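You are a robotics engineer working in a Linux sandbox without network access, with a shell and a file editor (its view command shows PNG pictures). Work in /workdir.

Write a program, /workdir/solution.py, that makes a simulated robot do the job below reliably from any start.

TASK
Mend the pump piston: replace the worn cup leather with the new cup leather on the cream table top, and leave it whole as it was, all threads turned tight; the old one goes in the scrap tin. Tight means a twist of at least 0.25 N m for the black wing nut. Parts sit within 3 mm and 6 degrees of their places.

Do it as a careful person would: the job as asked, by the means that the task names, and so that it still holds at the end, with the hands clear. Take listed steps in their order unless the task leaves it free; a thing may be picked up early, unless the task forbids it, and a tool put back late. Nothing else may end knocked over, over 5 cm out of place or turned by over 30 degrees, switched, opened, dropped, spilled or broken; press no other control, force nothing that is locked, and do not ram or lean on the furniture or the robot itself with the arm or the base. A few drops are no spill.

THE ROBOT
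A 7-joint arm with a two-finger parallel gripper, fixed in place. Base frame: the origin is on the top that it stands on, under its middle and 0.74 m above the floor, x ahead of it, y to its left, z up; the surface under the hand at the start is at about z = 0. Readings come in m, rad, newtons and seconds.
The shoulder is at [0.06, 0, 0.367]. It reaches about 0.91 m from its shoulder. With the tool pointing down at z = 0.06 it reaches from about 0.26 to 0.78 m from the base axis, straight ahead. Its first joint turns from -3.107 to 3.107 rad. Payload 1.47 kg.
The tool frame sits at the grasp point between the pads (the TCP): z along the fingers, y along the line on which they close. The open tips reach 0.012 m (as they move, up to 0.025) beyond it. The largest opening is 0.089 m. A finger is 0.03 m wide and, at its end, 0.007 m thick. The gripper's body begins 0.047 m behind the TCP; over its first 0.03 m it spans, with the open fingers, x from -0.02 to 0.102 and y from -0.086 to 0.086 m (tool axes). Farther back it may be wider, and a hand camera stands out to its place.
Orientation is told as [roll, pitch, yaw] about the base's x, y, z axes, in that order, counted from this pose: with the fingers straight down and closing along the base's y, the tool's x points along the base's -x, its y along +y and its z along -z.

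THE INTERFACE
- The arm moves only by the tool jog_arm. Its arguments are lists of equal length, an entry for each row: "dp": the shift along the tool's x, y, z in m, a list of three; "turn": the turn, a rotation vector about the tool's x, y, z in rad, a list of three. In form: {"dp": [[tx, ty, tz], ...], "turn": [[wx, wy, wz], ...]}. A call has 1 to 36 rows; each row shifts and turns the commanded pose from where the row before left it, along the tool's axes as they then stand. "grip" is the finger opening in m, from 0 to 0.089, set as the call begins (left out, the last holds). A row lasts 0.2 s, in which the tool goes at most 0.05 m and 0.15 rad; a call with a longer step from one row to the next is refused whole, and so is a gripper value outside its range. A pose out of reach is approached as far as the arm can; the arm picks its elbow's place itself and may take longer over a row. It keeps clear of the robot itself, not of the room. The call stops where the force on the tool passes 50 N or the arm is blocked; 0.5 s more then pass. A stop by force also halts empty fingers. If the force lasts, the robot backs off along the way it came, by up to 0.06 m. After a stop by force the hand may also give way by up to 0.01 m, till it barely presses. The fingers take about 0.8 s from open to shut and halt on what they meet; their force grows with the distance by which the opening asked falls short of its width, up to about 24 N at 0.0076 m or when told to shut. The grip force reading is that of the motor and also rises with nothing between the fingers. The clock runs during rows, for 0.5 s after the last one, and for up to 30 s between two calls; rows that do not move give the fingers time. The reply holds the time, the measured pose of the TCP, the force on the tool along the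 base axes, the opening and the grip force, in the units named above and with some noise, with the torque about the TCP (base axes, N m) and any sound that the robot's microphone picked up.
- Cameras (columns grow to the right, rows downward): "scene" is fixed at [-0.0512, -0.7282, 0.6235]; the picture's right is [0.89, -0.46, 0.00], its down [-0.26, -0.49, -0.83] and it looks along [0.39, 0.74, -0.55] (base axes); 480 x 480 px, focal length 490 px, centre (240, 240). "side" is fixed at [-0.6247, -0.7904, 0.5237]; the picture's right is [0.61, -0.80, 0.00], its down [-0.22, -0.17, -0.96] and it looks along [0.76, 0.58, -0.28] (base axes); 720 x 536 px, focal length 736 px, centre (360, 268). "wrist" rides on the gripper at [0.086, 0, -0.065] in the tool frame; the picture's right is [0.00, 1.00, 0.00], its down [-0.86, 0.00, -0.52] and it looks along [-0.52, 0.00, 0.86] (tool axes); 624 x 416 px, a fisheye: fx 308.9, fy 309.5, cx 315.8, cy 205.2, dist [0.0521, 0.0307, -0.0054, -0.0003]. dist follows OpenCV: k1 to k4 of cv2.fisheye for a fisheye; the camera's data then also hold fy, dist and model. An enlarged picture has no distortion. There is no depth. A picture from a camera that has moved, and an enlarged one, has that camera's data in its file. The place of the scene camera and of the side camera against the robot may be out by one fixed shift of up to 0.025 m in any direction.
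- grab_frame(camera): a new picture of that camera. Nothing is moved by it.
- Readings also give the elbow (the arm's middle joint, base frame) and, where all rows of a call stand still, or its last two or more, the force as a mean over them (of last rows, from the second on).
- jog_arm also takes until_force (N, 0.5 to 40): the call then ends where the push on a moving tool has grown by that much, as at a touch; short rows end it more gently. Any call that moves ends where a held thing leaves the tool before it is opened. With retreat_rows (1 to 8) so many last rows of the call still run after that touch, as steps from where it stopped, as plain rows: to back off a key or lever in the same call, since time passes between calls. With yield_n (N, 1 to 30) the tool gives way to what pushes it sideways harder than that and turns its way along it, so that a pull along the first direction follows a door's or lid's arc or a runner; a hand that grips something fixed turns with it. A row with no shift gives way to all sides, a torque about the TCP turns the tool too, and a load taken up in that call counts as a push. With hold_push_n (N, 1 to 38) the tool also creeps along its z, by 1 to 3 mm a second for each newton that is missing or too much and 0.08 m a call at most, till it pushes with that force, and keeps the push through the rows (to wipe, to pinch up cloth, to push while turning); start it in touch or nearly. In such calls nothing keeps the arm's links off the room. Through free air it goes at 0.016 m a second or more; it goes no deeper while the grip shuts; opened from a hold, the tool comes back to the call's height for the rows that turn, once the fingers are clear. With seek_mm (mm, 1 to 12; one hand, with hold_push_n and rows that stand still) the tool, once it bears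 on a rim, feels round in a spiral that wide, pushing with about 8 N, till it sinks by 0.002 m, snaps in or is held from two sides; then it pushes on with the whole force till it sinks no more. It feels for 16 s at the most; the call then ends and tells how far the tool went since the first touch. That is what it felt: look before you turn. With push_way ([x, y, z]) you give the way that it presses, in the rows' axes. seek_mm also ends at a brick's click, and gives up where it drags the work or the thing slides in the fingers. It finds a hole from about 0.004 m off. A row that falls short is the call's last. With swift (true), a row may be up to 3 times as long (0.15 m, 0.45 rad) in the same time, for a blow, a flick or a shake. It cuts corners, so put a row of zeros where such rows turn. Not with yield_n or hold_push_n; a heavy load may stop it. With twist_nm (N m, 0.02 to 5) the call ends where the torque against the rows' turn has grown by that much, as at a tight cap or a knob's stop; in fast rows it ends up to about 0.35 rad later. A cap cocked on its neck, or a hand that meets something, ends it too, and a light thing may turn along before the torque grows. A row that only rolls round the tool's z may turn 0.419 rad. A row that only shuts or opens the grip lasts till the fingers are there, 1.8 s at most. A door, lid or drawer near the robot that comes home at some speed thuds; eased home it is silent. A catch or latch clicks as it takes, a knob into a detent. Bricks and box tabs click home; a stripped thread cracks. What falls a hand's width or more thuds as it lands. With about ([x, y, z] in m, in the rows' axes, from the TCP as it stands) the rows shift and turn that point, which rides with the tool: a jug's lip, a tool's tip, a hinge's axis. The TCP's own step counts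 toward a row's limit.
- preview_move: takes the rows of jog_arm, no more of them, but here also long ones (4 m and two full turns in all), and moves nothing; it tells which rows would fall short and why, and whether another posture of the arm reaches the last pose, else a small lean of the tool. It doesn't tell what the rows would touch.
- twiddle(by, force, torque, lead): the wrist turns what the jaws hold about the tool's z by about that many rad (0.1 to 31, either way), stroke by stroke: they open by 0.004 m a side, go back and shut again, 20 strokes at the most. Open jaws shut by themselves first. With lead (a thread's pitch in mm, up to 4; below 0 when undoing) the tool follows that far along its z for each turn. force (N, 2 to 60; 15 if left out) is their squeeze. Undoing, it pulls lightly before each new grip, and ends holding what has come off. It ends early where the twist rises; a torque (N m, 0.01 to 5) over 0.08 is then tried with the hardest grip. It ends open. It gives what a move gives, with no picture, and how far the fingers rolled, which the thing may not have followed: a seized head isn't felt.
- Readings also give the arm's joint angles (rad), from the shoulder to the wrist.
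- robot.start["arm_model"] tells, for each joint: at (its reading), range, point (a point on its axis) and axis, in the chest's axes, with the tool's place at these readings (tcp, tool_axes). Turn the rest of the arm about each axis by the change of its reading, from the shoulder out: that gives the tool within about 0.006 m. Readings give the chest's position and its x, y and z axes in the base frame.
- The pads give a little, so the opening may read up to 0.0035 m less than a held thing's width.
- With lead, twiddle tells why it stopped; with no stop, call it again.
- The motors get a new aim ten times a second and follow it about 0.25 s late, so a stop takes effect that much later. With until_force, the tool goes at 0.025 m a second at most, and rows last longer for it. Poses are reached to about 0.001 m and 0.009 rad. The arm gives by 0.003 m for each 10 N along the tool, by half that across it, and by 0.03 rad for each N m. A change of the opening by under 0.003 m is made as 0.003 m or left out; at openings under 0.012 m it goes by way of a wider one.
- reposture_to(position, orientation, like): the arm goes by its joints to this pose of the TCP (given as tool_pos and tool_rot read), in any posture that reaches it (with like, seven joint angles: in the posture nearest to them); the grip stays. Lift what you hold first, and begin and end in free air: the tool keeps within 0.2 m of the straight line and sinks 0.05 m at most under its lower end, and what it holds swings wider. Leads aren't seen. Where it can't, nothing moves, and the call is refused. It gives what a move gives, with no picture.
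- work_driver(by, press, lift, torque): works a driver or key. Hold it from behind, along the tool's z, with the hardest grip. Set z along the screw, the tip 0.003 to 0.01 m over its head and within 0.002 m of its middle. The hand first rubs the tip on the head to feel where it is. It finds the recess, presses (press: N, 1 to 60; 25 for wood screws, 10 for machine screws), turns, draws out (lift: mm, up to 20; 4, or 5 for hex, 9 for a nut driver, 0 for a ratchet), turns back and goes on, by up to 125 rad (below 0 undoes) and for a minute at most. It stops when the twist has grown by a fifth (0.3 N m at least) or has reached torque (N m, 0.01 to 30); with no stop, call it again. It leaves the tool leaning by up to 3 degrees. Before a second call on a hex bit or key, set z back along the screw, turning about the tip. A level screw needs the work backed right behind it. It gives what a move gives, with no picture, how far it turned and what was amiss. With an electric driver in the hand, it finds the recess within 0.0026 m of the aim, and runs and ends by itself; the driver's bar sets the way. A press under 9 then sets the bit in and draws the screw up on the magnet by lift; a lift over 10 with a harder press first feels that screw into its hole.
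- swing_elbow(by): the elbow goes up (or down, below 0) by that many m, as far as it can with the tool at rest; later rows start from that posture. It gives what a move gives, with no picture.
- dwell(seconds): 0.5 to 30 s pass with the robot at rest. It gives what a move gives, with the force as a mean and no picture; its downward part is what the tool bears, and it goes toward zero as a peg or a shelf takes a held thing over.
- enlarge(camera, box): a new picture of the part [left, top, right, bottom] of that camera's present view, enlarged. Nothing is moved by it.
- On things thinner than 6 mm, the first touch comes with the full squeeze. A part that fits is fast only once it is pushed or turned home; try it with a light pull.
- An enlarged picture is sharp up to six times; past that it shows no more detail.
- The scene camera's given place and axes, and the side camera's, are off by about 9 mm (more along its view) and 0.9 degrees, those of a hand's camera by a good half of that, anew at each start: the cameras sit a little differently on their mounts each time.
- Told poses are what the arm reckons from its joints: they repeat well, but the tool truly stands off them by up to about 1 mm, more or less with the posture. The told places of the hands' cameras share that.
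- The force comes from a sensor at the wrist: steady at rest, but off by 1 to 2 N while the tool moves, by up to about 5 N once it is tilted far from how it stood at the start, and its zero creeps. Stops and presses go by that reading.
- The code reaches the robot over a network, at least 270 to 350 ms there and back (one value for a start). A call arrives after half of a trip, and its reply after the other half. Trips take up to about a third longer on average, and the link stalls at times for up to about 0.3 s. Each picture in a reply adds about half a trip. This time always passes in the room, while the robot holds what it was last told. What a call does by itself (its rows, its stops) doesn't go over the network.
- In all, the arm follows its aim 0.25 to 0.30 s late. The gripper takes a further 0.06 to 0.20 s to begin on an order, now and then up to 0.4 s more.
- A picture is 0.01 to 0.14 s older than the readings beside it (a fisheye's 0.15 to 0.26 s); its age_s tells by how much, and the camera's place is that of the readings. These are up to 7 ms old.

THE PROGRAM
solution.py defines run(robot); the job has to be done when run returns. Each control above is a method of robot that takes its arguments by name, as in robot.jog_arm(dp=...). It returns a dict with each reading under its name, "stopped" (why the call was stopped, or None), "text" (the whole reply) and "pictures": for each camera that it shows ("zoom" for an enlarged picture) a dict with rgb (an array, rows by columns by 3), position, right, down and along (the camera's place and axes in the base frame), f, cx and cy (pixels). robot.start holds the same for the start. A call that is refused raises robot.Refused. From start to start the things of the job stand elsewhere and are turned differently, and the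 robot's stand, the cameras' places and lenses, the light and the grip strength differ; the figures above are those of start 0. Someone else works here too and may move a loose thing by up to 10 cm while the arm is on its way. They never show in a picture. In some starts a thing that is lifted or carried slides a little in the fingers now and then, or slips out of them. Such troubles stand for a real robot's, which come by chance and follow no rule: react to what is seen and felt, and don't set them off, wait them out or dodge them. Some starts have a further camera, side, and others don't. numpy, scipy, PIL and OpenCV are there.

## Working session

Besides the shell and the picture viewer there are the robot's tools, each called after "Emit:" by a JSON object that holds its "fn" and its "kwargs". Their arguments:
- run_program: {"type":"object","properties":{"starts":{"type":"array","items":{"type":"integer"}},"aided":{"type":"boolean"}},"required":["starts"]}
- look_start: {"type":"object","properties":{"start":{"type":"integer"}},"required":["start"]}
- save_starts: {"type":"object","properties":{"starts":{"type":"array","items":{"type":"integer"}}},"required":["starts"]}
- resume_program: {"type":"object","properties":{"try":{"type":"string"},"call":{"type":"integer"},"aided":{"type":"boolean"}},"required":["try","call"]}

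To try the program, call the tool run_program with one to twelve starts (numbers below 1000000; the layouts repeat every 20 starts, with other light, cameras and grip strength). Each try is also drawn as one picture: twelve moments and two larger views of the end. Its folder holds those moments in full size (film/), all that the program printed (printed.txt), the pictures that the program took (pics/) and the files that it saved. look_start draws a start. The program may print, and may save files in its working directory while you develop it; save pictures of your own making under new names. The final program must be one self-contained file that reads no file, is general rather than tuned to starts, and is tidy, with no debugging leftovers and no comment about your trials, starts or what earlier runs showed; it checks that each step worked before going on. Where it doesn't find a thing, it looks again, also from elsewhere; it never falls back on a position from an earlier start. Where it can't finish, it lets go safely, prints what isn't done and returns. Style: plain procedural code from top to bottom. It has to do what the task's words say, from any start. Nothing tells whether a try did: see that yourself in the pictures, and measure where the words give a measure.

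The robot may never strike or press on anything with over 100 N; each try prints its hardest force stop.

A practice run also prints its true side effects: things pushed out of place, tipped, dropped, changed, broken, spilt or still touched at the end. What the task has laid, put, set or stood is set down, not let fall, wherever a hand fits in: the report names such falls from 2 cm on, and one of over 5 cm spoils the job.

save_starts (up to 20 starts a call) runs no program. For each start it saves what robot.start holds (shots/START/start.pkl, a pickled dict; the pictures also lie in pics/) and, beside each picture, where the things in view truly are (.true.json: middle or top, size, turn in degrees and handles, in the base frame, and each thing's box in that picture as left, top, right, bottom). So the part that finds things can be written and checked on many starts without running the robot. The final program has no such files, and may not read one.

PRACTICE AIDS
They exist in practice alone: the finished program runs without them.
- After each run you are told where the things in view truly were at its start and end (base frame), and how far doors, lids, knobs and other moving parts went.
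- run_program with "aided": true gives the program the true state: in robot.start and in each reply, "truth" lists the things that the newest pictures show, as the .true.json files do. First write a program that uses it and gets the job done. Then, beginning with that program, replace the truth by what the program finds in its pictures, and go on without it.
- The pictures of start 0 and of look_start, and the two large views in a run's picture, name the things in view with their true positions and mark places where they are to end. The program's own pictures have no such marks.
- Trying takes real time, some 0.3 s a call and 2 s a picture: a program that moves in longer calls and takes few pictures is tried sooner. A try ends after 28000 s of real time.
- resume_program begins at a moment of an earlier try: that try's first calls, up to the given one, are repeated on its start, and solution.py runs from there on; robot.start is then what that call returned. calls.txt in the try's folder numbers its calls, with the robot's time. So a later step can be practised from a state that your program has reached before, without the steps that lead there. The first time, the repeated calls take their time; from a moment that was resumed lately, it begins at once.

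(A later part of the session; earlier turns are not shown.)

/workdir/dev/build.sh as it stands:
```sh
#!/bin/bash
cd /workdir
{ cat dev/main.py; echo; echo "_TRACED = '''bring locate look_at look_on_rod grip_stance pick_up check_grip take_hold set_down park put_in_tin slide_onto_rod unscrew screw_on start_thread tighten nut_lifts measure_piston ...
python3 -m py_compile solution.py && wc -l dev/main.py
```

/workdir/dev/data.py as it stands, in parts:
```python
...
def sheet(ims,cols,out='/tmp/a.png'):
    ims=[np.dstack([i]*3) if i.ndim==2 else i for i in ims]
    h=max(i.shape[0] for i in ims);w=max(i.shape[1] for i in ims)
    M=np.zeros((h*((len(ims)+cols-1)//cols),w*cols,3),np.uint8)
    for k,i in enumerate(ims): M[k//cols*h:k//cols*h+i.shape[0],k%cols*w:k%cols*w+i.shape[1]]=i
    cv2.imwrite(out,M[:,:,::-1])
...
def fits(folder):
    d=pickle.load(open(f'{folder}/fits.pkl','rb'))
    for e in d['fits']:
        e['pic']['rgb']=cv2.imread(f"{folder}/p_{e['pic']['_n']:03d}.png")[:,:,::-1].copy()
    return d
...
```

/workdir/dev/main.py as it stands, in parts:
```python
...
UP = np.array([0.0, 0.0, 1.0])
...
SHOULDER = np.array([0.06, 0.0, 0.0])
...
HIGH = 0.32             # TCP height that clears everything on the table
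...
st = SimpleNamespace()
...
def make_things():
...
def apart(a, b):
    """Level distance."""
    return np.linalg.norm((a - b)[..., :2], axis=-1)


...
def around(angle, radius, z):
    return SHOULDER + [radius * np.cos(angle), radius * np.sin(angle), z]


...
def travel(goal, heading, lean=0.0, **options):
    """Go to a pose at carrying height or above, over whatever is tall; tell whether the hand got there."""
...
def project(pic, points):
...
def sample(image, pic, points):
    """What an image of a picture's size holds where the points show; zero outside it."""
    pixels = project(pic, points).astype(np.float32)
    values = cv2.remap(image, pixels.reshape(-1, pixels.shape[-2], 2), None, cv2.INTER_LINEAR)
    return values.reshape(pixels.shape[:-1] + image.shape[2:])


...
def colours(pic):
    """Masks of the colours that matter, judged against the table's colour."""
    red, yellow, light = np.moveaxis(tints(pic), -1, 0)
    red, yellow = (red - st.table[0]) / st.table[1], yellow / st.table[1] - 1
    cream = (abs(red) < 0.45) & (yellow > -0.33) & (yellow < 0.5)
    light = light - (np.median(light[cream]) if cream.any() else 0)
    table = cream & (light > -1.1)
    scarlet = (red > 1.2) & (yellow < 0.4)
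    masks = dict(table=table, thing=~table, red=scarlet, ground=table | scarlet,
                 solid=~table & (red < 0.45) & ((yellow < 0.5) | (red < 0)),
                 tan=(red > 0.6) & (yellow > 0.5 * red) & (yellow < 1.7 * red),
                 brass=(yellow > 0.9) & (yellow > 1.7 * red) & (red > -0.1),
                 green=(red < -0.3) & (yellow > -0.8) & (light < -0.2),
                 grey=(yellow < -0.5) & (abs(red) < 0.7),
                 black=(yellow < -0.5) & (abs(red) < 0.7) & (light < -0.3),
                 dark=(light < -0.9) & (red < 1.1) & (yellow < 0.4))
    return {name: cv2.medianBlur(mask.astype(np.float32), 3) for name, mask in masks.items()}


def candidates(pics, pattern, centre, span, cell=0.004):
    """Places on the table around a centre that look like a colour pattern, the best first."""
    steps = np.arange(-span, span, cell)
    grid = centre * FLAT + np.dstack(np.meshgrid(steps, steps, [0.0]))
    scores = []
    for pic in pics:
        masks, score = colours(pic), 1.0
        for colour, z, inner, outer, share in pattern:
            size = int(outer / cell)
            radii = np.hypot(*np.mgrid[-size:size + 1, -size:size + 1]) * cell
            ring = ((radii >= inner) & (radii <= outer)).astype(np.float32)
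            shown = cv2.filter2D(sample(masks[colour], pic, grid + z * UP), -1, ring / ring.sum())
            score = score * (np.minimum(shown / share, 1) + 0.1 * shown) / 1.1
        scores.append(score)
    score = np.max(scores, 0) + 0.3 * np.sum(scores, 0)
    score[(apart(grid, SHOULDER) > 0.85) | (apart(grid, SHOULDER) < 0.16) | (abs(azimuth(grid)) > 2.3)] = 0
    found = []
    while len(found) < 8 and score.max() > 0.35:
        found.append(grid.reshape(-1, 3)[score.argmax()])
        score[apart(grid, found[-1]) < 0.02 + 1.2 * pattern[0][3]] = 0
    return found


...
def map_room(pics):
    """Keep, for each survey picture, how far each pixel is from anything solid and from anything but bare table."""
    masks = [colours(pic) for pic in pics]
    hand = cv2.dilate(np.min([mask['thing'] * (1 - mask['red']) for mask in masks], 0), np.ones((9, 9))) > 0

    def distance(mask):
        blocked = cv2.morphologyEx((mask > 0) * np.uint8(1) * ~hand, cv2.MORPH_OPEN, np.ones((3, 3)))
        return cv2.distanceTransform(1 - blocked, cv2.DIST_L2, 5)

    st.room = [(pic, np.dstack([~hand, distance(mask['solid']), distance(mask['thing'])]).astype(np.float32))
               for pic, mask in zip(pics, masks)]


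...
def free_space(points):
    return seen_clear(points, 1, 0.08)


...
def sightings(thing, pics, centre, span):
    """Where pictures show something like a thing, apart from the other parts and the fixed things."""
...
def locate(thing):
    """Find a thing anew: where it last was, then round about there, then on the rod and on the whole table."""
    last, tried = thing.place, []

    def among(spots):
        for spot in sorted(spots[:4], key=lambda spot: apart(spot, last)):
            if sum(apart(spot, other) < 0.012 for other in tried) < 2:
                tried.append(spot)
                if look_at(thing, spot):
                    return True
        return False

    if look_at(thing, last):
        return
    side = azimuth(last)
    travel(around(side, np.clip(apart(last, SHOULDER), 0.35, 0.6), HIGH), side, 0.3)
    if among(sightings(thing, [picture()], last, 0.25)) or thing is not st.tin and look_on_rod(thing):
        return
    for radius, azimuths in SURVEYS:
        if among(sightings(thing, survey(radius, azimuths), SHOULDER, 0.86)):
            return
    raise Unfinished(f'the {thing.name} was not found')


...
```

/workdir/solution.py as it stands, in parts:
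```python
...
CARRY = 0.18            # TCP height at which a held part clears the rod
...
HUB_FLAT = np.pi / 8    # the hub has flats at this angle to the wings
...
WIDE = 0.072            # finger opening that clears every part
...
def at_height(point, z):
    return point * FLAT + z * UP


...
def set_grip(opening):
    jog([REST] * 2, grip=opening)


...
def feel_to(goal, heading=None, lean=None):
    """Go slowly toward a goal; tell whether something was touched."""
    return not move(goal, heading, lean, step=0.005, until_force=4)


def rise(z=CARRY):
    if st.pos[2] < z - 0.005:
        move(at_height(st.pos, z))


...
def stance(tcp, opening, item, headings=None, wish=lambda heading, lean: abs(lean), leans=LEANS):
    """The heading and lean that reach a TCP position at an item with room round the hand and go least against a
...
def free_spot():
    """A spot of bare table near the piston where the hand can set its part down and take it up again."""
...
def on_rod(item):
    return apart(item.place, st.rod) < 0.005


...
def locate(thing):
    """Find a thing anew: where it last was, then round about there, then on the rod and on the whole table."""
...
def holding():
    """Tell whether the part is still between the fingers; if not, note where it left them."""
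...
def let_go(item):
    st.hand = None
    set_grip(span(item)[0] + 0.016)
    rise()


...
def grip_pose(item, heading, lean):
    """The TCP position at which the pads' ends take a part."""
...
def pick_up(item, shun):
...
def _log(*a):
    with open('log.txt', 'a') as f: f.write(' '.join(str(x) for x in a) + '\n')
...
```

View /tmp/a.png

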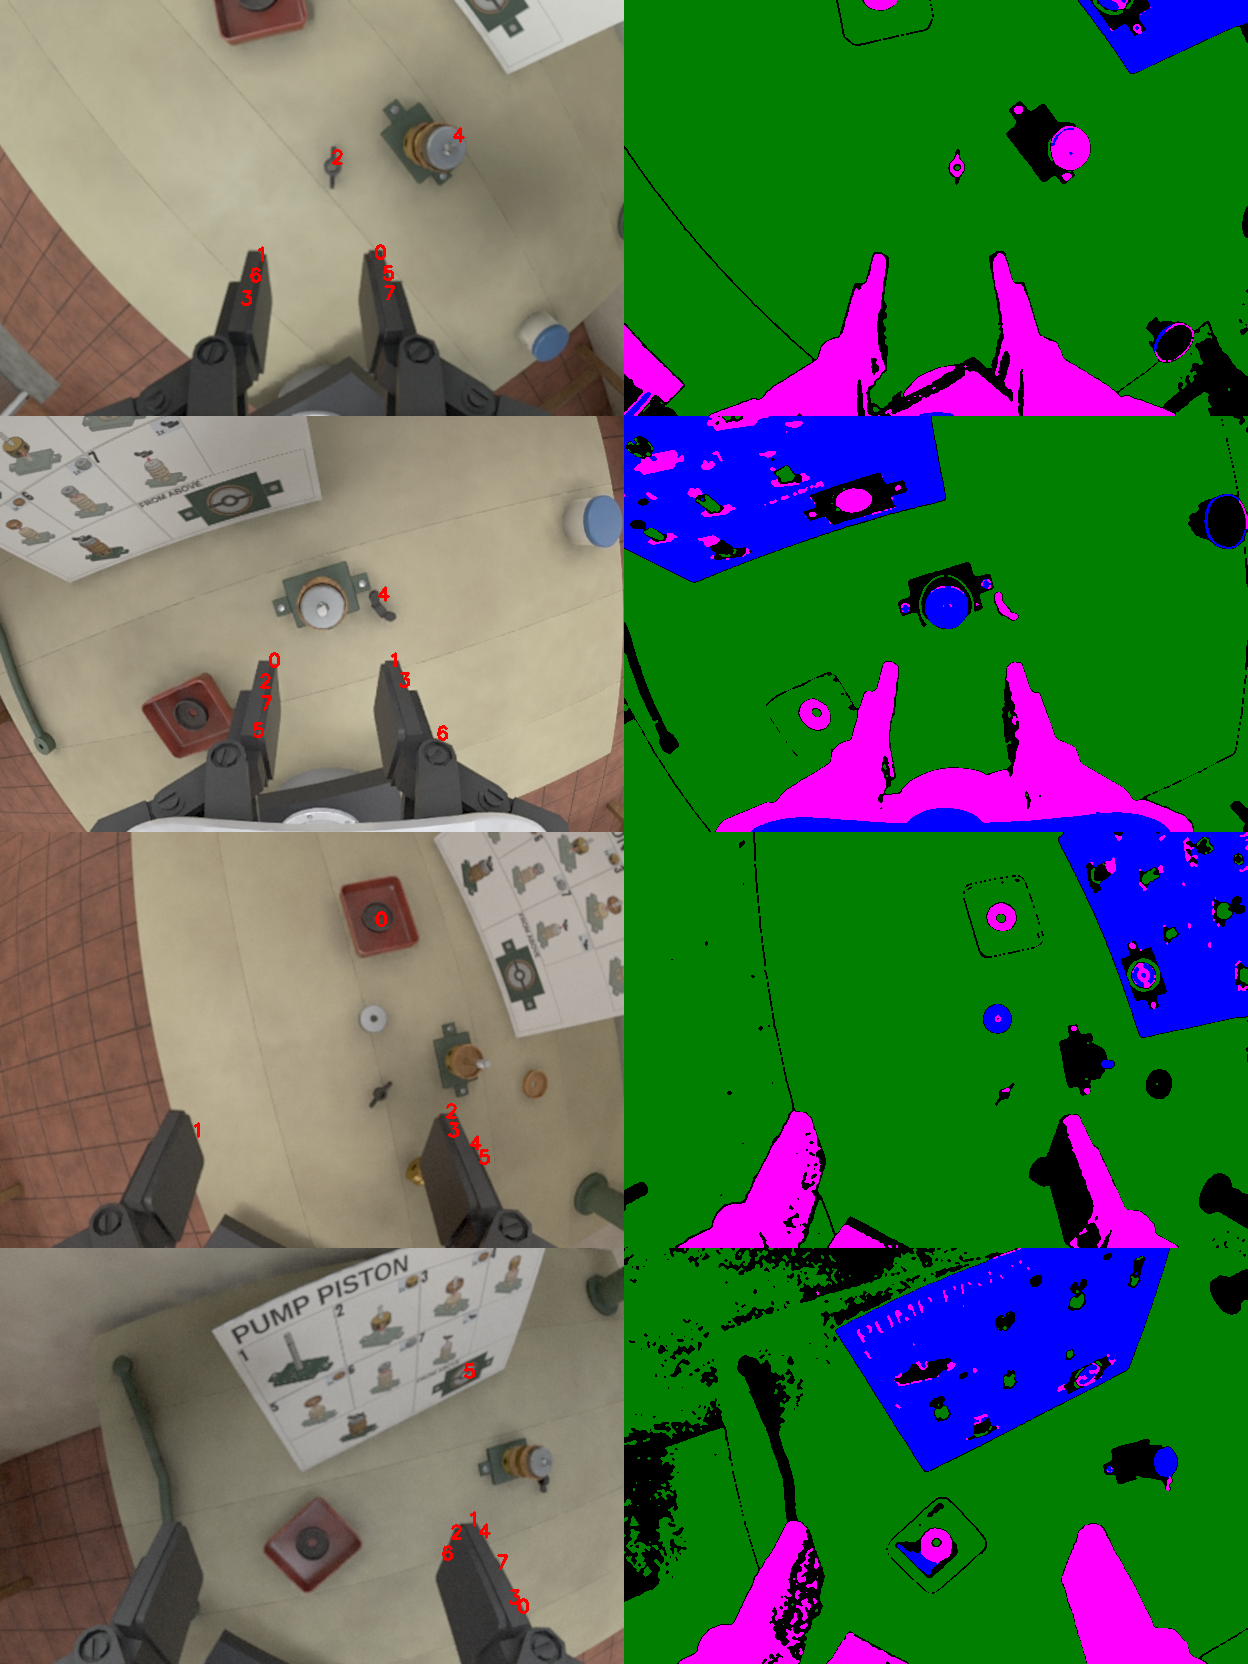

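```bash
cd /workdir && python3 - <<'E'
s=open('dev/main.py').read()
s=s.replace("""            shown = cv2.filter2D(sample(masks[colour], pic, grid + z * UP), -1, ring / ring.sum())""",
"""            shown = cv2.filter2D(sample(masks[colour] * ~st.fingers, pic, grid + z * UP), -1, ring / ring.sum())""")
s=s.replace("""    hand = cv2.dilate(np.min([mask['thing'] * (1 - mask['red']) for mask in masks], 0), np.ones((9, 9))) > 0
""","""    st.fingers = cv2.dilate(np.min([mask['thing'] * (1 - mask['red']) for mask in masks], 0), np.ones((9, 9))) > 0
""")
s=s.replace("np.uint8(1) * ~hand,","np.uint8(1) * ~st.fingers,").replace("np.dstack([~hand, distance","np.dstack([~st.fingers, distance")
s=s.replace("travel(around(side, np.clip(apart(last, SHOULDER), 0.35, 0.6), HIGH), side, 0.3)","travel(around(side, np.clip(apart(last, SHOULDER), 0.35, 0.6), HIGH), side, 0.3, grip=0.089)")
s=s.replace("black=(yellow < -0.5) & (abs(red) < 0.7) & (light < -0.3),","black=~table & (yellow < -0.2) & (abs(red) < 0.9) & (light < -0.35),")
open('dev/main.py','w').write(s)
E
cat > /tmp/t14.py <<'E'
import sys,glob,time; sys.path.insert(0,'/workdir/dev')
from data import *; import main as m
np.set_printoptions(suppress=True,precision=3,linewidth=200)
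m.make_things(); st=m.st; st.tin.place=None
for r in sorted(glob.glob('runs/012_*')+glob.glob('runs/013_*')):
    d=fits(r); st.table=d['table']; st.mount=d['mount']; st.rod=d['rod']
    S=[e['pic'] for e in d['fits'] if 'out' not in e][:5]
    m.map_room(S); F=st.fingers
    W=[e for e in d['fits'] if 'out' not in e and e['pic']['_n']>30]
    for e in W[:6]:
        st.mount=e['mount']; tr=e['pic'].get('_truth') or []
        # the old wide pictures have the fingers partly shut: mask them by connectivity
        M=m.colours(e['pic']); n,L=cv2.connectedComponents((M['thing']*(1-M['red'])>0).astype(np.uint8)); st.fingers=F
        if abs(e['pos'][2]-.42)>.02: st.fingers=F|(cv2.dilate((L==L[-8,312]).astype(np.uint8),np.ones((9,9)))>0)
        for name,item in (('wing nut',st.nut),):
            for t in tr:
                c=np.array(t.get('centre',t.get('top')))
                if name in t['name'] and c[2]<0.03:
                    px=m.project(e['pic'],c[None])[0]
                    if not(0<px[0]<624 and 0<px[1]<416) or st.fingers[int(px[1]),int(px[0])]: continue
                    C=m.sightings(item,[e['pic']],c,0.25)
                    k=[i for i,x in enumerate(C) if m.apart(x,c)<0.016]
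                    print(r[5:],e['pic']['_n'],name,px.round(),k,len(C),np.array([m.apart(x,c) for x in C]))
E
python3 /tmp/t14.py
```

```text
012_start60 227 wing nut [524. 197.] [0] 5 [0.006 0.178 0.185 0.198 0.28 ]
012_start74 301 wing nut [386. 161.] [] 0 []
012_start74 310 wing nut [ 56. 289.] [0] 5 [0.008 0.186 0.18  0.042 0.137]
012_start74 312 wing nut [169. 157.] [0] 2 [0.008 0.052]
012_start74 314 wing nut [386. 126.] [0] 2 [0.003 0.06 ]
012_start74 316 wing nut [545. 232.] [0] 2 [0.01  0.148]
012_start74 318 wing nut [583. 381.] [0] 2 [0.012 0.153]
012_start77 219 wing nut [354. 279.] [0] 1 [0.006]
012_start77 279 wing nut [382. 193.] [0] 3 [0.003 0.13  0.123]
012_start77 290 wing nut [286. 282.] [0] 2 [0.008 0.032]
012_start77 292 wing nut [402. 297.] [1] 4 [0.123 0.003 0.244 0.117]
013_start103 185 wing nut [397. 122.] [0] 1 [0.003]
013_start107 179 wing nut [187.  42.] [1] 6 [0.21  0.006 0.107 0.187 0.173 0.196]
013_start109 208 wing nut [235. 165.] [0] 4 [0.003 0.299 0.162 0.125]
013_start109 217 wing nut [382. 261.] [1] 3 [0.292 0.006 0.163]
013_start109 219 wing nut [240. 264.] [1] 4 [0.299 0.003 0.163 0.113]
013_start111 243 wing nut [355. 328.] [] 0 []
013_start112 274 wing nut [332. 167.] [0] 3 [0.003 0.174 0.239]
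013_start112 285 wing nut [326. 240.] [1] 5 [0.262 0.003 0.244 0.167 0.161]
```

```bash
cd /workdir && cat > /tmp/t16.py <<'E'
import sys,glob,time; sys.path.insert(0,'/workdir/dev')
from data import *; import main as m
np.set_printoptions(suppress=True,precision=3,linewidth=200)
m.make_things(); st=m.st; st.tin.place=None
ims=[]
for r,n in (('012_start74',301),('013_start111',243)):
    d=fits('runs/'+r); st.table=d['table']; st.mount=d['mount']; st.rod=d['rod']
    S=[e['pic'] for e in d['fits'] if 'out' not in e][:5]
    m.map_room(S); F=st.fingers
    e=[e for e in d['fits'] if e['pic']['_n']==n][0]; pic=e['pic']
    M=m.colours(e['pic']); _,L=cv2.connectedComponents((M['thing']*(1-M['red'])>0).astype(np.uint8))
    st.fingers=F|(cv2.dilate((L==L[-8,312]).astype(np.uint8),np.ones((9,9)))>0)
    c=[np.array(t.get('centre',t.get('top'))) for t in pic['_truth'] if 'wing nut' in t['name']][0]
    C=m.candidates([pic],st.nut.pattern,c,0.25); print(c,st.rod,C,m.free_space(np.array([c*m.FLAT+0.01*m.UP])))
    im=np.clip((pic['rgb']/255.)**.65*255,0,255).astype(np.uint8)
    ims+=[im,(np.dstack([M['black'],M['ground']*.5,st.fingers])*255).astype(np.uint8)]
sheet(ims,2)
E
python3 /tmp/t16.py
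```

```text
[ 0.641 -0.166  0.011] [ 0.629 -0.078  0.   ] [] [0.04]
[ 0.239 -0.251  0.01 ] [ 0.3  -0.39  0.  ] [] [0.114]
```

View /tmp/a.png

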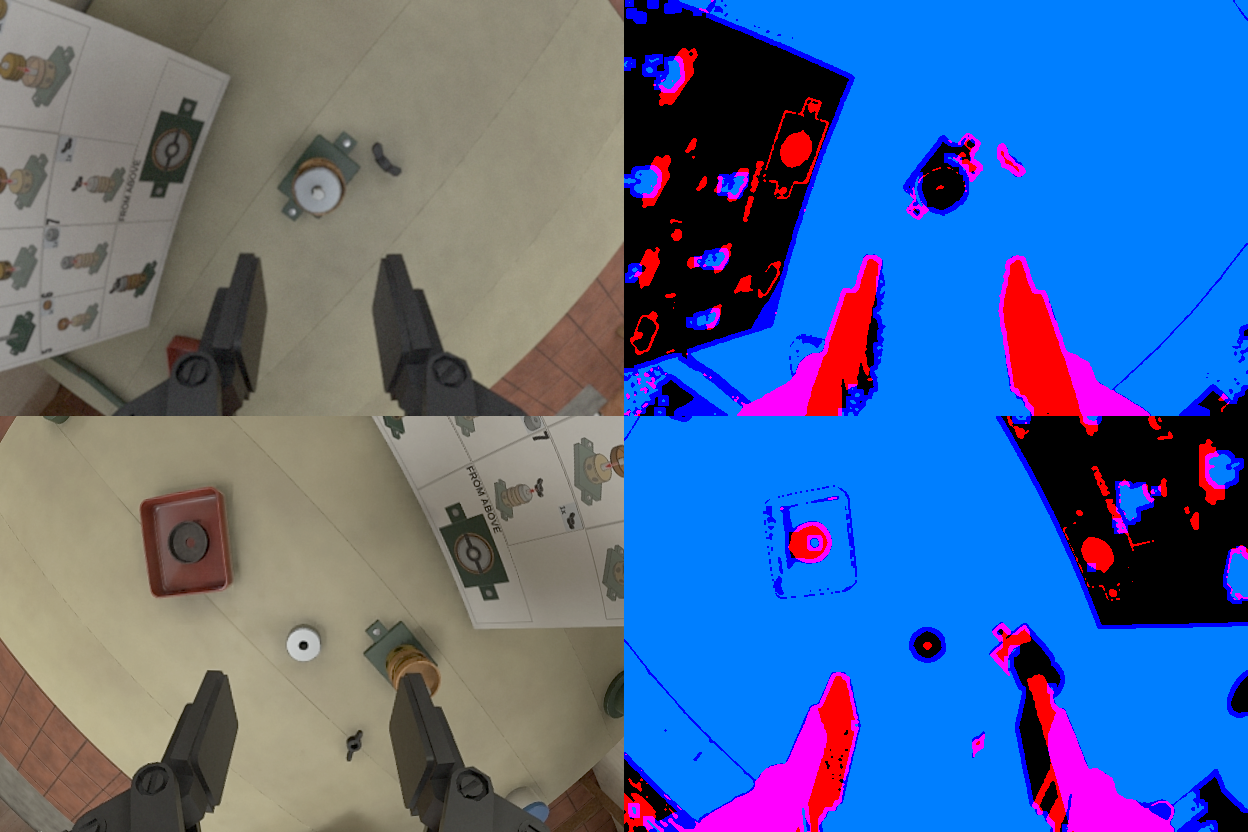

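```bash
cd /workdir && sed -i 's/stop_safely flip turn_over/stop_safely landing lift_elbow_/' dev/build.sh && bash dev/build.sh
```

```text
1054 dev/main.py
```

Emit:
{"fn": "run_program", "kwargs": {"starts": [102,109,110], "aided": true}}

```text
start 102: the program ran to its end; ended at 771 s after 346 calls; force stops 0; side effects: none; picture: runs/014_start102/film.png
truly, at the start (base frame, m): valve cage middle [0.134, -0.276, 0.028], turned -135.0 degrees; cup leather middle [0.229, -0.119, 0.008], turned 87.0 degrees; brass spacer middle [0.134, -0.276, 0.057], turned -135.0 degrees; cup leather middle [0.134, -0.276, 0.077], turned -135.0 degrees; iron keeper middle [0.134, -0.276, 0.086], turned -135.0 degrees; black wing nut middle [0.134, -0.276, 0.108], turned -135.0 degrees; worn cup leather middle [0.134, -0.276, 0.048], turned -135.0 degrees; scrap tin top [0.328, 0.055, 0.004], turned -131.0 degrees; pump piston leaflet middle [0.309, -0.44, 0.133], turned -134.0 degrees
truly, at the end (base frame, m): valve cage middle [0.134, -0.276, 0.028], turned -135.0 degrees; cup leather middle [0.134, -0.276, 0.047], turned -42.0 degrees; brass spacer middle [0.135, -0.277, 0.057], turned -135.0 degrees; cup leather middle [0.134, -0.276, 0.077], turned -133.0 degrees; iron keeper middle [0.134, -0.277, 0.086], turned -140.0 degrees; black wing nut middle [0.134, -0.276, 0.108], turned -29.0 degrees; worn cup leather middle [0.326, 0.055, 0.012], turned 10.0 degrees; scrap tin top [0.328, 0.055, 0.004], turned -131.0 degrees; pump piston leaflet middle [0.309, -0.44, 0.133], turned -134.0 degrees
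The piston is mended.
t 770.8

start 109: the program ran to its end; ended at 710 s after 340 calls; force stops 0; side effects: none; picture: runs/014_start109/film.png
truly, at the start (base frame, m): valve cage middle [0.559, 0.007, 0.028], turned -135.0 degrees; cup leather middle [0.474, -0.1, 0.008], turned -78.0 degrees; brass spacer middle [0.559, 0.007, 0.057], turned -135.0 degrees; cup leather middle [0.559, 0.007, 0.077], turned -135.0 degrees; iron keeper middle [0.559, 0.007, 0.086], turned -135.0 degrees; black wing nut middle [0.559, 0.007, 0.108], turned -135.0 degrees; worn cup leather middle [0.559, 0.007, 0.048], turned -135.0 degrees; scrap tin top [0.697, 0.257, 0.004], turned -134.0 degrees; tallow pot middle [0.254, -0.297, 0.031], turned -135.0 degrees
truly, at the end (base frame, m): valve cage middle [0.558, 0.007, 0.028], turned -135.0 degrees; cup leather middle [0.558, 0.007, 0.047], turned -153.0 degrees; brass spacer middle [0.558, 0.007, 0.057], turned -136.0 degrees; cup leather middle [0.559, 0.007, 0.077], turned -135.0 degrees; iron keeper middle [0.559, 0.007, 0.086], turned -135.0 degrees; black wing nut middle [0.559, 0.007, 0.108], turned 59.0 degrees; worn cup leather middle [0.696, 0.257, 0.012], turned -73.0 degrees; scrap tin top [0.697, 0.257, 0.004], turned -134.0 degrees; pump piston leaflet middle [0.866, 0.022, 0.133], turned -128.0 degrees; scrap tin middle [0.697, 0.257, 0.018], turned -134.0 degrees
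The piston is mended.
t 709.4

start 110: the program ran to its end; ended at 674 s after 315 calls; force stops 0; side effects: none; picture: runs/014_start110/film.png
truly, at the start (base frame, m): valve cage middle [0.4, -0.39, 0.028], turned -180.0 degrees; cup leather middle [0.3, -0.366, 0.008], turned 83.0 degrees; brass spacer middle [0.4, -0.39, 0.057], turned -180.0 degrees; cup leather middle [0.4, -0.39, 0.077], turned -180.0 degrees; iron keeper middle [0.4, -0.39, 0.086], turned -180.0 degrees; black wing nut middle [0.4, -0.39, 0.108], turned -180.0 degrees; worn cup leather middle [0.4, -0.39, 0.048], turned -180.0 degrees; scrap tin top [0.633, -0.266, 0.004], turned -155.0 degrees; pump barrel middle [0.0, -0.69, 0.13], turned 180.0 degrees; tallow pot middle [-0.03, -0.39, 0.031], turned 180.0 degrees
truly, at the end (base frame, m): valve cage middle [0.4, -0.391, 0.028], turned -180.0 degrees; cup leather middle [0.4, -0.39, 0.047], turned 119.0 degrees; brass spacer middle [0.399, -0.39, 0.057], turned 176.0 degrees; cup leather middle [0.4, -0.39, 0.077], turned -174.0 degrees; iron keeper middle [0.4, -0.391, 0.086], turned 176.0 degrees; black wing nut middle [0.4, -0.39, 0.108], turned -164.0 degrees; worn cup leather middle [0.632, -0.265, 0.012], turned -83.0 degrees; scrap tin top [0.633, -0.266, 0.004], turned -155.0 degrees; pump piston leaflet middle [0.491, -0.628, 0.133], turned 177.0 degrees; scrap tin middle [0.633, -0.266, 0.018], turned -155.0 degrees
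The piston is mended.
t 673.6
```

```bash
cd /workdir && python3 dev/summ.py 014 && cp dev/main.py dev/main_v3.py
```

```text
014_start102 seeks 4 | #240 slid ironv x0 z5 a0.01; #240 !slide_onto_rod ironv; #253 DROP ironv 
014_start109 seeks 4 | #256 !pick_up wingv; #259 !look_at wingv 
014_start110 seeks 5 |  
```

```bash
cd /workdir && cat > dev/harness.py <<'E'

# ================= practice only: tip each part over once, to exercise the righting code =================
_tipped = set()
_bring = bring
def _tip(item):
    global grip_stance
    rng = np.random.default_rng(int(1e5 * abs(st.rod[0] + st.rod[1])) + len(_tipped))
    locate(item)
    keep = grip_stance
    heads = item.yaw - HUB_FLAT + np.array([0, np.pi]) if item is st.nut else None
    grip_stance = lambda item, opening, shun: stance(grip_pose(item, 0, 0), opening, item, heads, leans=(-0.45,))[:2]
    ok = pick_up(item, [])
    grip_stance = keep
    if not ok:
        let_go(item); return
    rise()
    if not holding(): return
    rest = item.rest; item.rest = np.diag([1., -1, -1]); spot = free_spot(); item.rest = rest
    L = rng.choice([1.1, 1.35, 1.35])
    heading = stance(spot + 0.06 * UP, WIDE, None, leans=(L,))[0]
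    travel(at_height(spot, CARRY), heading, L)
    feel_to(at_height(spot, 0.055), heading, L)
    _log('TIP', item.name, 'asked', L, 'lean', st.lean)
    st.hand = None
    item.place, item.fallen = at_height(st.pos + 0.02 * st.axes[:, 2], 0), True
    set_grip(WIDE + 0.01)
    rise()
def bring(item, put, arrived):
    if not on_rod(item) and item.name not in _tipped:
        _tipped.add(item.name)
        _tip(item)
    _bring(item, put, arrived)
E
cat > dev/build_tip.sh <<'E'
#!/bin/bash
cd /workdir; bash dev/build.sh; cat dev/harness.py >> solution.py; python3 -m py_compile solution.py
E
bash dev/build_tip.sh
```

```text
1054 dev/main.py
```

Emit:
{"fn": "run_program", "kwargs": {"starts": [113,115,116,118,120], "aided": true}}

```text
start 113: the program ran to its end; ended at 1421 s after 797 calls; force stops 1, the hardest at 50 N; side effects: none; picture: runs/015_start113/film.png
truly, at the start (base frame, m): valve cage middle [0.4, -0.39, 0.028], turned -180.0 degrees; cup leather middle [0.148, -0.436, 0.008], turned 37.0 degrees; brass spacer middle [0.4, -0.39, 0.057], turned -180.0 degrees; cup leather middle [0.4, -0.39, 0.077], turned -180.0 degrees; iron keeper middle [0.4, -0.39, 0.086], turned -180.0 degrees; black wing nut middle [0.4, -0.39, 0.108], turned -180.0 degrees; worn cup leather middle [0.4, -0.39, 0.048], turned -180.0 degrees; scrap tin top [0.685, -0.261, 0.004], turned -158.0 degrees
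truly, at the end (base frame, m): valve cage middle [0.4, -0.39, 0.028], turned 180.0 degrees; cup leather middle [0.4, -0.39, 0.048], turned -45.0 degrees; brass spacer middle [0.401, -0.39, 0.057], turned 39.0 degrees; cup leather middle [0.401, -0.39, 0.078], turned 39.0 degrees; iron keeper middle [0.272, -0.378, 0.023], turned -99.0 degrees; black wing nut middle [0.274, -0.301, 0.01], turned 94.0 degrees; worn cup leather middle [0.686, -0.261, 0.012], turned -80.0 degrees; scrap tin top [0.685, -0.261, 0.004], turned -158.0 degrees; tallow pot middle [-0.03, -0.39, 0.031], turned 180.0 degrees
Stopped: the iron keeper could not be put in its place. Not done: iron keeper fitted; wing nut screwed on tight
t 1420.8

start 115: the program ran to its end; ended at 899 s after 417 calls; force stops 0; side effects: none; picture: runs/015_start115/film.png
truly, at the start (base frame, m): valve cage middle [0.39, -0.25, 0.028], turned -90.0 degrees; cup leather middle [0.163, -0.314, 0.008], turned -111.0 degrees; brass spacer middle [0.39, -0.25, 0.057], turned -90.0 degrees; cup leather middle [0.39, -0.25, 0.077], turned -90.0 degrees; iron keeper middle [0.39, -0.25, 0.086], turned -90.0 degrees; black wing nut middle [0.39, -0.25, 0.108], turned -90.0 degrees; worn cup leather middle [0.39, -0.25, 0.048], turned -90.0 degrees; scrap tin top [0.351, 0.021, 0.004], turned -65.0 degrees; pump piston leaflet middle [0.599, -0.021, 0.133], turned -94.0 degrees; scrap tin middle [0.351, 0.021, 0.018], turned -65.0 degrees
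truly, at the end (base frame, m): valve cage middle [0.39, -0.25, 0.028], turned -90.0 degrees; cup leather middle [0.39, -0.25, 0.047], turned 174.0 degrees; brass spacer middle [0.389, -0.25, 0.057], turned -83.0 degrees; cup leather middle [0.389, -0.249, 0.077], turned -93.0 degrees; iron keeper middle [0.391, -0.25, 0.086], turned -132.0 degrees; black wing nut middle [0.39, -0.25, 0.108], turned 24.0 degrees; worn cup leather middle [0.353, 0.022, 0.012], turned 40.0 degrees; scrap tin top [0.351, 0.021, 0.004], turned -65.0 degrees; pump piston leaflet middle [0.599, -0.021, 0.133], turned -94.0 degrees; scrap tin middle [0.351, 0.021, 0.018], turned -65.0 degrees
The piston is mended.
t 899.0

start 116: the program ran to its end; ended at 763 s after 465 calls; force stops 0; side effects: none; picture: runs/015_start116/film.png
truly, at the start (base frame, m): valve cage middle [0.3, -0.39, 0.028], turned -180.0 degrees; cup leather middle [0.151, -0.382, 0.008], turned -145.0 degrees; brass spacer middle [0.3, -0.39, 0.057], turned -180.0 degrees; cup leather middle [0.3, -0.39, 0.077], turned -180.0 degrees; iron keeper middle [0.3, -0.39, 0.086], turned -180.0 degrees; black wing nut middle [0.3, -0.39, 0.108], turned -180.0 degrees; worn cup leather middle [0.3, -0.39, 0.048], turned -180.0 degrees; scrap tin top [0.633, -0.351, 0.004], turned -151.0 degrees; scrap tin middle [0.633, -0.351, 0.018], turned -151.0 degrees
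truly, at the end (base frame, m): valve cage middle [0.3, -0.39, 0.028], turned -180.0 degrees; cup leather middle [0.3, -0.389, 0.048], turned -163.0 degrees; brass spacer middle [0.07, -0.491, 0.013], turned -120.0 degrees; cup leather middle [0.386, -0.249, 0.008], turned -70.0 degrees; iron keeper middle [0.448, -0.361, 0.012], turned -75.0 degrees; black wing nut middle [0.24, -0.254, 0.01], turned 129.0 degrees; worn cup leather middle [0.633, -0.351, 0.012], turned -64.0 degrees; scrap tin top [0.633, -0.351, 0.004], turned -151.0 degrees; pump piston leaflet middle [0.366, -0.595, 0.133], turned 171.0 degrees; pump barrel middle [-0.1, -0.69, 0.13], turned 180.0 degrees; tallow pot middle [-0.13, -0.39, 0.031], turned 180.0 degrees
Stopped: the brass spacer could not be put in its place. Not done: brass spacer fitted; upper leather fitted; iron keeper fitted; wing nut screwed on tight
t 762.9

start 118: the program ran to its end; ended at 800 s after 384 calls; force stops 0; side effects: none; picture: runs/015_start118/film.png
truly, at the start (base frame, m): valve cage middle [0.35, -0.34, 0.028], turned -180.0 degrees; cup leather middle [0.235, -0.097, 0.008], turned -2.0 degrees; brass spacer middle [0.35, -0.34, 0.057], turned -180.0 degrees; cup leather middle [0.35, -0.34, 0.077], turned -180.0 degrees; iron keeper middle [0.35, -0.34, 0.086], turned -180.0 degrees; black wing nut middle [0.35, -0.34, 0.108], turned -180.0 degrees; worn cup leather middle [0.35, -0.34, 0.048], turned -180.0 degrees; scrap tin top [0.678, -0.26, 0.004], turned -151.0 degrees
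truly, at the end (base frame, m): valve cage middle [0.35, -0.34, 0.028], turned 180.0 degrees; cup leather middle [0.35, -0.34, 0.047], turned -131.0 degrees; brass spacer middle [0.35, -0.341, 0.057], turned 176.0 degrees; cup leather middle [0.35, -0.34, 0.077], turned 154.0 degrees; iron keeper middle [0.35, -0.341, 0.086], turned 96.0 degrees; black wing nut middle [0.35, -0.34, 0.108], turned -171.0 degrees; worn cup leather middle [0.679, -0.261, 0.012], turned -71.0 degrees; scrap tin top [0.678, -0.26, 0.004], turned -151.0 degrees; pump piston leaflet middle [0.486, -0.605, 0.133], turned -169.0 degrees
The piston is mended.
t 799.9

start 120: the program ran to its end; ended at 674 s after 313 calls; force stops 0; side effects: gal keeper is still touched; picture: runs/015_start120/film.png
truly, at the start (base frame, m): valve cage middle [0.34, -0.25, 0.028], turned -90.0 degrees; cup leather middle [0.221, -0.172, 0.008], turned 17.0 degrees; brass spacer middle [0.34, -0.25, 0.057], turned -90.0 degrees; cup leather middle [0.34, -0.25, 0.077], turned -90.0 degrees; iron keeper middle [0.34, -0.25, 0.086], turned -90.0 degrees; black wing nut middle [0.34, -0.25, 0.108], turned -90.0 degrees; worn cup leather middle [0.34, -0.25, 0.048], turned -90.0 degrees; scrap tin top [0.242, 0.02, 0.004], turned -86.0 degrees; pump piston leaflet middle [0.555, -0.252, 0.133], turned -97.0 degrees; scrap tin middle [0.242, 0.02, 0.018], turned -86.0 degrees
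truly, at the end (base frame, m): valve cage middle [0.34, -0.25, 0.028], turned -90.0 degrees; cup leather middle [0.34, -0.25, 0.048], turned 61.0 degrees; brass spacer middle [0.341, -0.25, 0.057], turned -47.0 degrees; cup leather middle [0.34, -0.25, 0.078], turned -120.0 degrees; iron keeper middle [0.249, -0.234, 0.121], turned -9.0 degrees; black wing nut middle [0.244, -0.367, 0.01], turned -85.0 degrees; worn cup leather middle [0.244, 0.02, 0.012], turned 46.0 degrees; scrap tin top [0.242, 0.02, 0.004], turned -86.0 degrees; scrap tin middle [0.242, 0.02, 0.018], turned -86.0 degrees; pump piston leaflet middle [0.555, -0.252, 0.133], turned -97.0 degrees
py", line 241, in feel_to
    return not move(goal, heading, lean, step=0.005, until_force=4)
               ~~~~^^^^^^^^^^^^^^^^^^^^^^^^^^^^^^^^^^^^^^^^^^^^^^^^
  File "solution.py", line 223, in move
    if not jog(rows_to(goal, heading, lean, share * step), **options):
           ~~~^^^^^^^^^^^^^^^^^^^^^^^^^^^^^^^^^^^^^^^^^^^^^^^^^^^^^^^
  File "solution.py", line 176, in jog
    if not note(st.robot.jog_arm(dp=some[:, :3].tolist(), turn=some[:, 3:].tolist(), **options)):
                ~~~~~~~~~~~~~~~~^^^^^^^^^^^^^^^^^^^^^^^^^^^^^^^^^^^^^^^^^^^^^^^^^^^^^^^^^^^^^^^
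  File "solution.py", line 1078, in call
    r = getattr(s._r, n)(**kw)
           ~~~~~~~~~~~~^^
Refused: row 1 steps farther than a row can; nothing moved

t 673.0
```

```bash
cd /workdir; python3 dev/summ.py 015; for s in 113 115 116 118 120; do echo == $s; grep -E "TIP|>bring.*fit_on|FIT.*tilt [123]|take_hold True|<landing" runs/015_start$s/log.txt | sed -n '/fit_on\|TIP/,$p' | awk '/FIT/{ if ($0 ~ /score 0.[5-9]/) print; next} {print}' | sed -E 's/^ +//; s/\(.*//' | cut -c1-110 | head -40; done
```

```text
015_start113 seeks 0 | #190 !pick_up newv; #193 !look_at newv; #202 !pick_up newv; #205 !look_at newv; #247 short; #264 !set_down brassv; #268 short; #280 !set_down brassv; #282 short; #303 !set_down brassv; #336 FORCE; #340 !look_at upperv; #353 !slide_onto_rod upperv; #389 !look_at ironv ...
015_start115 seeks 3 | #194 !look_at newv; #222 DROP newv; #222 heard: thud; #258 !look_at upperv; #291 FORCE; #295 !look_at ironv; #338 FORCE; #341 !look_at wingv 
015_start116 seeks 1 | #183 short; #185 !look_at newv; #209 short; #224 !pick_up newv; #227 short; #242 !pick_up brassv; #244 short; #259 !pick_up brassv; #261 short; #276 !pick_up brassv; #278 short; #293 !pick_up brassv; #295 short; #310 !pick_up brassv ...
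015_start118 seeks 1 | #184 !look_at newv; #213 DROP newv; #243 !look_at upperv; #279 !look_at ironv; #308 DROP ironv 
015_start120 seeks 2 | #192 short; #202 !look_at newv; #235 FORCE; #238 !look_at brassv; #271 !look_at upperv; #301 short 
== 113
TIP new leather asked 1.35 lean 1.3480844706745252
>bring ['new leather', 'fit_on_rod', 'seated']
FIT #184 [0.5109, -0.0744, 0.029] tilt 1.80 ang -0.003 score 0.57 
<take_hold True foot [-0.0006, -0.0004, 0.0231] lean 0.005
<take_hold True foot [0.0036, 0.0004, 0.0266] lean -0.455
<landing [-0.45, -0.45, 0.0] 
<landing [-0.4, -0.45, 0.0] 
<landing [-0.4, -0.45, 0.0] 
<landing [-0.45, -0.45, 0.0001] 
<landing [-0.45, -0.45, 0.0] 
<landing [-0.35, -0.45, 0.0] 
<landing [-0.5, -0.45, 0.0] 
<landing [-0.4, -0.45, 0.0] 
<landing [-0.3, -0.45, 0.0] 
<landing [-0.35, -0.45, 0.0] 
<landing [-0.3, -0.45, 0.0] 
<landing [-0.35, -0.45, 0.0] 
<landing [-0.25, -0.45, 0.0] 
<landing [-0.3, -0.45, 0.0] 
<landing [-0.25, -0.45, 0.0] 
<landing [-0.5, -0.45, 0.0] 
TIP brass spacer asked 1.1 lean 1.1010032292721303
>bring ['brass spacer', 'fit_on_rod', 'seated']
FIT #239 [0.3544, -0.1553, 0.0235] tilt 1.57 ang 3.349 score 0.77 
<take_hold True foot [-0.0057, -0.0004, 0.0149] lean 1.271
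<landing [-1.35, 1.0, 0.09] 
<landing [0.35, 1.0, 0.075] 
<landing [0.5, 1.0, 0.09] 
<landing [-1.2, 1.0, 0.075] 
<landing [-1.35, 1.0, 0.09] 
<landing [0.4, 1.0, 0.075] 
<landing [-1.4, 1.0, 0.09] 
<landing [-1.3, 1.0, 0.09] 
<landing [0.45, 1.0, 0.075] 
<landing [0.55, 1.0, 0.09] 
<landing [0.45, 1.0, 0.075] 
<landing [-1.25, 1.0, 0.09] 
<landing [0.35, 1.0, 0.06] 
<landing [0.6, 1.0, 0.09] 
<landing [0.5, 1.0, 0.075] 
== 115
TIP new leather asked 1.1 lean 1.1020515929473864
>bring ['new leather', 'fit_on_rod', 'seated']
FIT #199 [0.1251, -0.4803, 0.0075] tilt 3.14 ang 0.000 score 0.53 
<take_hold True foot [-0.0006, -0.0002, 0.0227] lean 0.002
<take_hold True foot [0.0033, -0.0002, 0.0259] lean -0.449
>bring ['brass spacer', 'fit_on_rod', 'seated']
FIT #225 [0.5612, -0.3382, 0.013] tilt 3.14 ang 0.000 score 0.78 
<take_hold True foot [-0.0, -0.0001, 0.024] lean -0.002
<take_hold True foot [0.0027, -0.0002, 0.025] lean -0.450
<landing [-1.4, -0.45, 0.0] 
<landing [-1.35, -0.45, 0.0] 
<landing [-1.4, -0.45, 0.0] 
<landing [-1.35, -0.45, 0.0212] 
<landing [-1.25, -0.45, 0.0] 
<landing [-1.4, -0.45, 0.0] 
<landing [-1.35, -0.45, 0.0] 
<landing [-1.3, -0.45, 0.0] 
<landing [-1.3, -0.45, 0.0] 
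<landing [-1.45, -0.45, 0.0] 
<landing [-1.4, -0.45, 0.0] 
<landing [-1.25, -0.45, 0.0] 
<landing [-1.35, -0.45, 0.0] 
<landing [-1.3, -0.45, 0.0] 
<landing [-1.45, -0.45, 0.0] 
<landing [-1.5, -0.45, 0.0] 
TIP upper leather asked 1.35 lean 1.3490310082429562
>bring ['upper leather', 'fit_on_rod', 'seated']
FIT #263 [0.1084, -0.4889, 0.0075] tilt 3.14 ang 0.000 score 0.53 
<take_hold True foot [-0.0004, -0.0001, 0.022] lean 0.010
<take_hold True foot [0.0041, -0.0, 0.0275] lean -0.448
<landing [-0.8, -0.448, 0.03] 
<landing [-1.2, -0.448, 0.0] 
<landing [-1.2, -0.448, 0.0] 
<landing [-1.1, -0.448, 0.0072] 
<landing [-1.15, -0.448, 0.0] 
<landing [-1.2, -0.448, 0.0] 
<landing [-1.15, -0.448, 0.0] 
<landing [-1.2, -0.448, 0.0] 
<landing [-1.15, -0.448, 0.0] 
<landing [-1.25, -0.448, 0.0] 
== 116
TIP new leather asked 1.35 lean 1.348002693700658
>bring ['new leather', 'fit_on_rod', 'seated']
<take_hold True foot [0.0004, -0.0, 0.023] lean -0.003
>bring ['brass spacer', 'fit_on_rod', 'seated']
== 118
TIP new leather asked 1.1 lean 1.1000032339866266
>bring ['new leather', 'fit_on_rod', 'seated']
FIT #189 [0.5823, -0.122, 0.0075] tilt 3.14 ang 0.000 score 0.52 
<take_hold True foot [-0.0007, 0.0, 0.0238] lean -0.004
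<take_hold True foot [0.0034, 0.0003, 0.0263] lean -0.456
>bring ['brass spacer', 'fit_on_rod', 'seated']
FIT #216 [0.2151, -0.399, 0.013] tilt 3.14 ang 0.000 score 0.86 
<take_hold True foot [0.0001, 0.0001, 0.0235] lean 0.000
<take_hold True foot [0.0026, 0.0001, 0.0244] lean -0.450
<landing [-1.9, -0.45, 0.0622] 
<landing [-2.05, -0.45, 0.075] 
<landing [-1.45, -0.45, 0.015] 
<landing [-1.25, -0.45, 0.0] 
<landing [-1.2, -0.45, 0.0] 
<landing [-2.05, -0.45, 0.075] 
<landing [-1.45, -0.45, 0.015] 
<landing [-1.45, -0.45, 0.015] 
<landing [-1.15, -0.45, 0.0] 
<landing [-1.5, -0.45, 0.015] 
<landing [-1.65, -0.45, 0.03] 
<landing [-1.25, -0.45, 0.0] 
<landing [-1.35, -0.45, 0.0] 
<landing [-1.65, -0.45, 0.0316] 
<landing [-1.3, -0.45, 0.0] 
<landing [-1.35, -0.45, 0.0] 
TIP upper leather asked 1.1 lean 1.102
>bring ['upper leather', 'fit_on_rod', 'seated']
<take_hold True foot [-0.001, -0.0, 0.0223] lean 0.000
<take_hold True foot [0.0037, 0.0, 0.027] lean -0.452
<landing [-1.9, -0.45, 0.0622] 
<landing [-2.05, -0.45, 0.075] 
<landing [-1.45, -0.45, 0.015] 
<landing [-1.25, -0.45, 0.0] 
<landing [-1.2, -0.45, 0.0] 
<landing [-2.05, -0.45, 0.075] 
<landing [-1.45, -0.45, 0.015] 
<landing [-1.45, -0.45, 0.015] 
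<landing [-1.15, -0.45, 0.0] 
<landing [-1.5, -0.45, 0.015] 
<landing [-1.65, -0.45, 0.03] 
== 120
TIP new leather asked 1.35 lean 1.3506482935736552
>bring ['new leather', 'fit_on_rod', 'seated']
FIT #207 [0.2561, -0.6124, 0.0075] tilt 3.14 ang 0.000 score 0.61 
<take_hold True foot [0.0003, 0.0008, 0.0231] lean 0.001
<take_hold True foot [0.0034, -0.0001, 0.0267] lean -0.445
<landing [-3.2, -0.445, 0.2169] 
<landing [-1.55, -0.445, 0.03] 
<landing [-1.95, -0.445, 0.099] 
<landing [-1.3, -0.445, 0.0] 
<landing [-1.5, -0.445, 0.0] 
<landing [-1.4, -0.445, 0.0] 
<landing [-1.45, -0.445, 0.0] 
<landing [-2.15, -0.445, 0.09] 
<landing [-1.3, -0.445, 0.0] 
<landing [-1.55, -0.445, 0.0] 
<landing [-1.35, -0.445, 0.0] 
<landing [-1.5, -0.445, 0.0] 
<landing [-1.4, -0.445, 0.0] 
<landing [-1.6, -0.445, 0.0] 
<landing [-1.55, -0.445, 0.0] 
<landing [-1.45, -0.445, 0.0] 
TIP brass spacer asked 1.35 lean 1.3490347634945392
>bring ['brass spacer', 'fit_on_rod', 'seated']
FIT #243 [0.3789, -0.6156, 0.013] tilt 3.14 ang 0.000 score 0.73 
<take_hold True foot [-0.0001, -0.0001, 0.0236] lean 0.003
<take_hold True foot [0.0025, -0.0001, 0.025] lean -0.455
<landing [-1.45, -0.45, 0.0] 
<landing [-1.5, -0.45, 0.0] 
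<landing [-1.5, -0.45, 0.0] 
<landing [-1.55, -0.45, 0.0] 
<landing [-1.55, -0.45, 0.0] 
<landing [-1.55, -0.45, 0.0] 
<landing [-1.5, -0.45, 0.0] 
<landing [-1.55, -0.45, 0.0] 
<landing [-1.6, -0.45, 0.0] 
<landing [-1.6, -0.45, 0.0] 
<landing [-1.55, -0.45, 0.0] 
<landing [-1.6, -0.45, 0.0] 
<landing [-3.2, -0.45, 0.2155] 
<landing [-1.65, -0.45, 0.0] 
```

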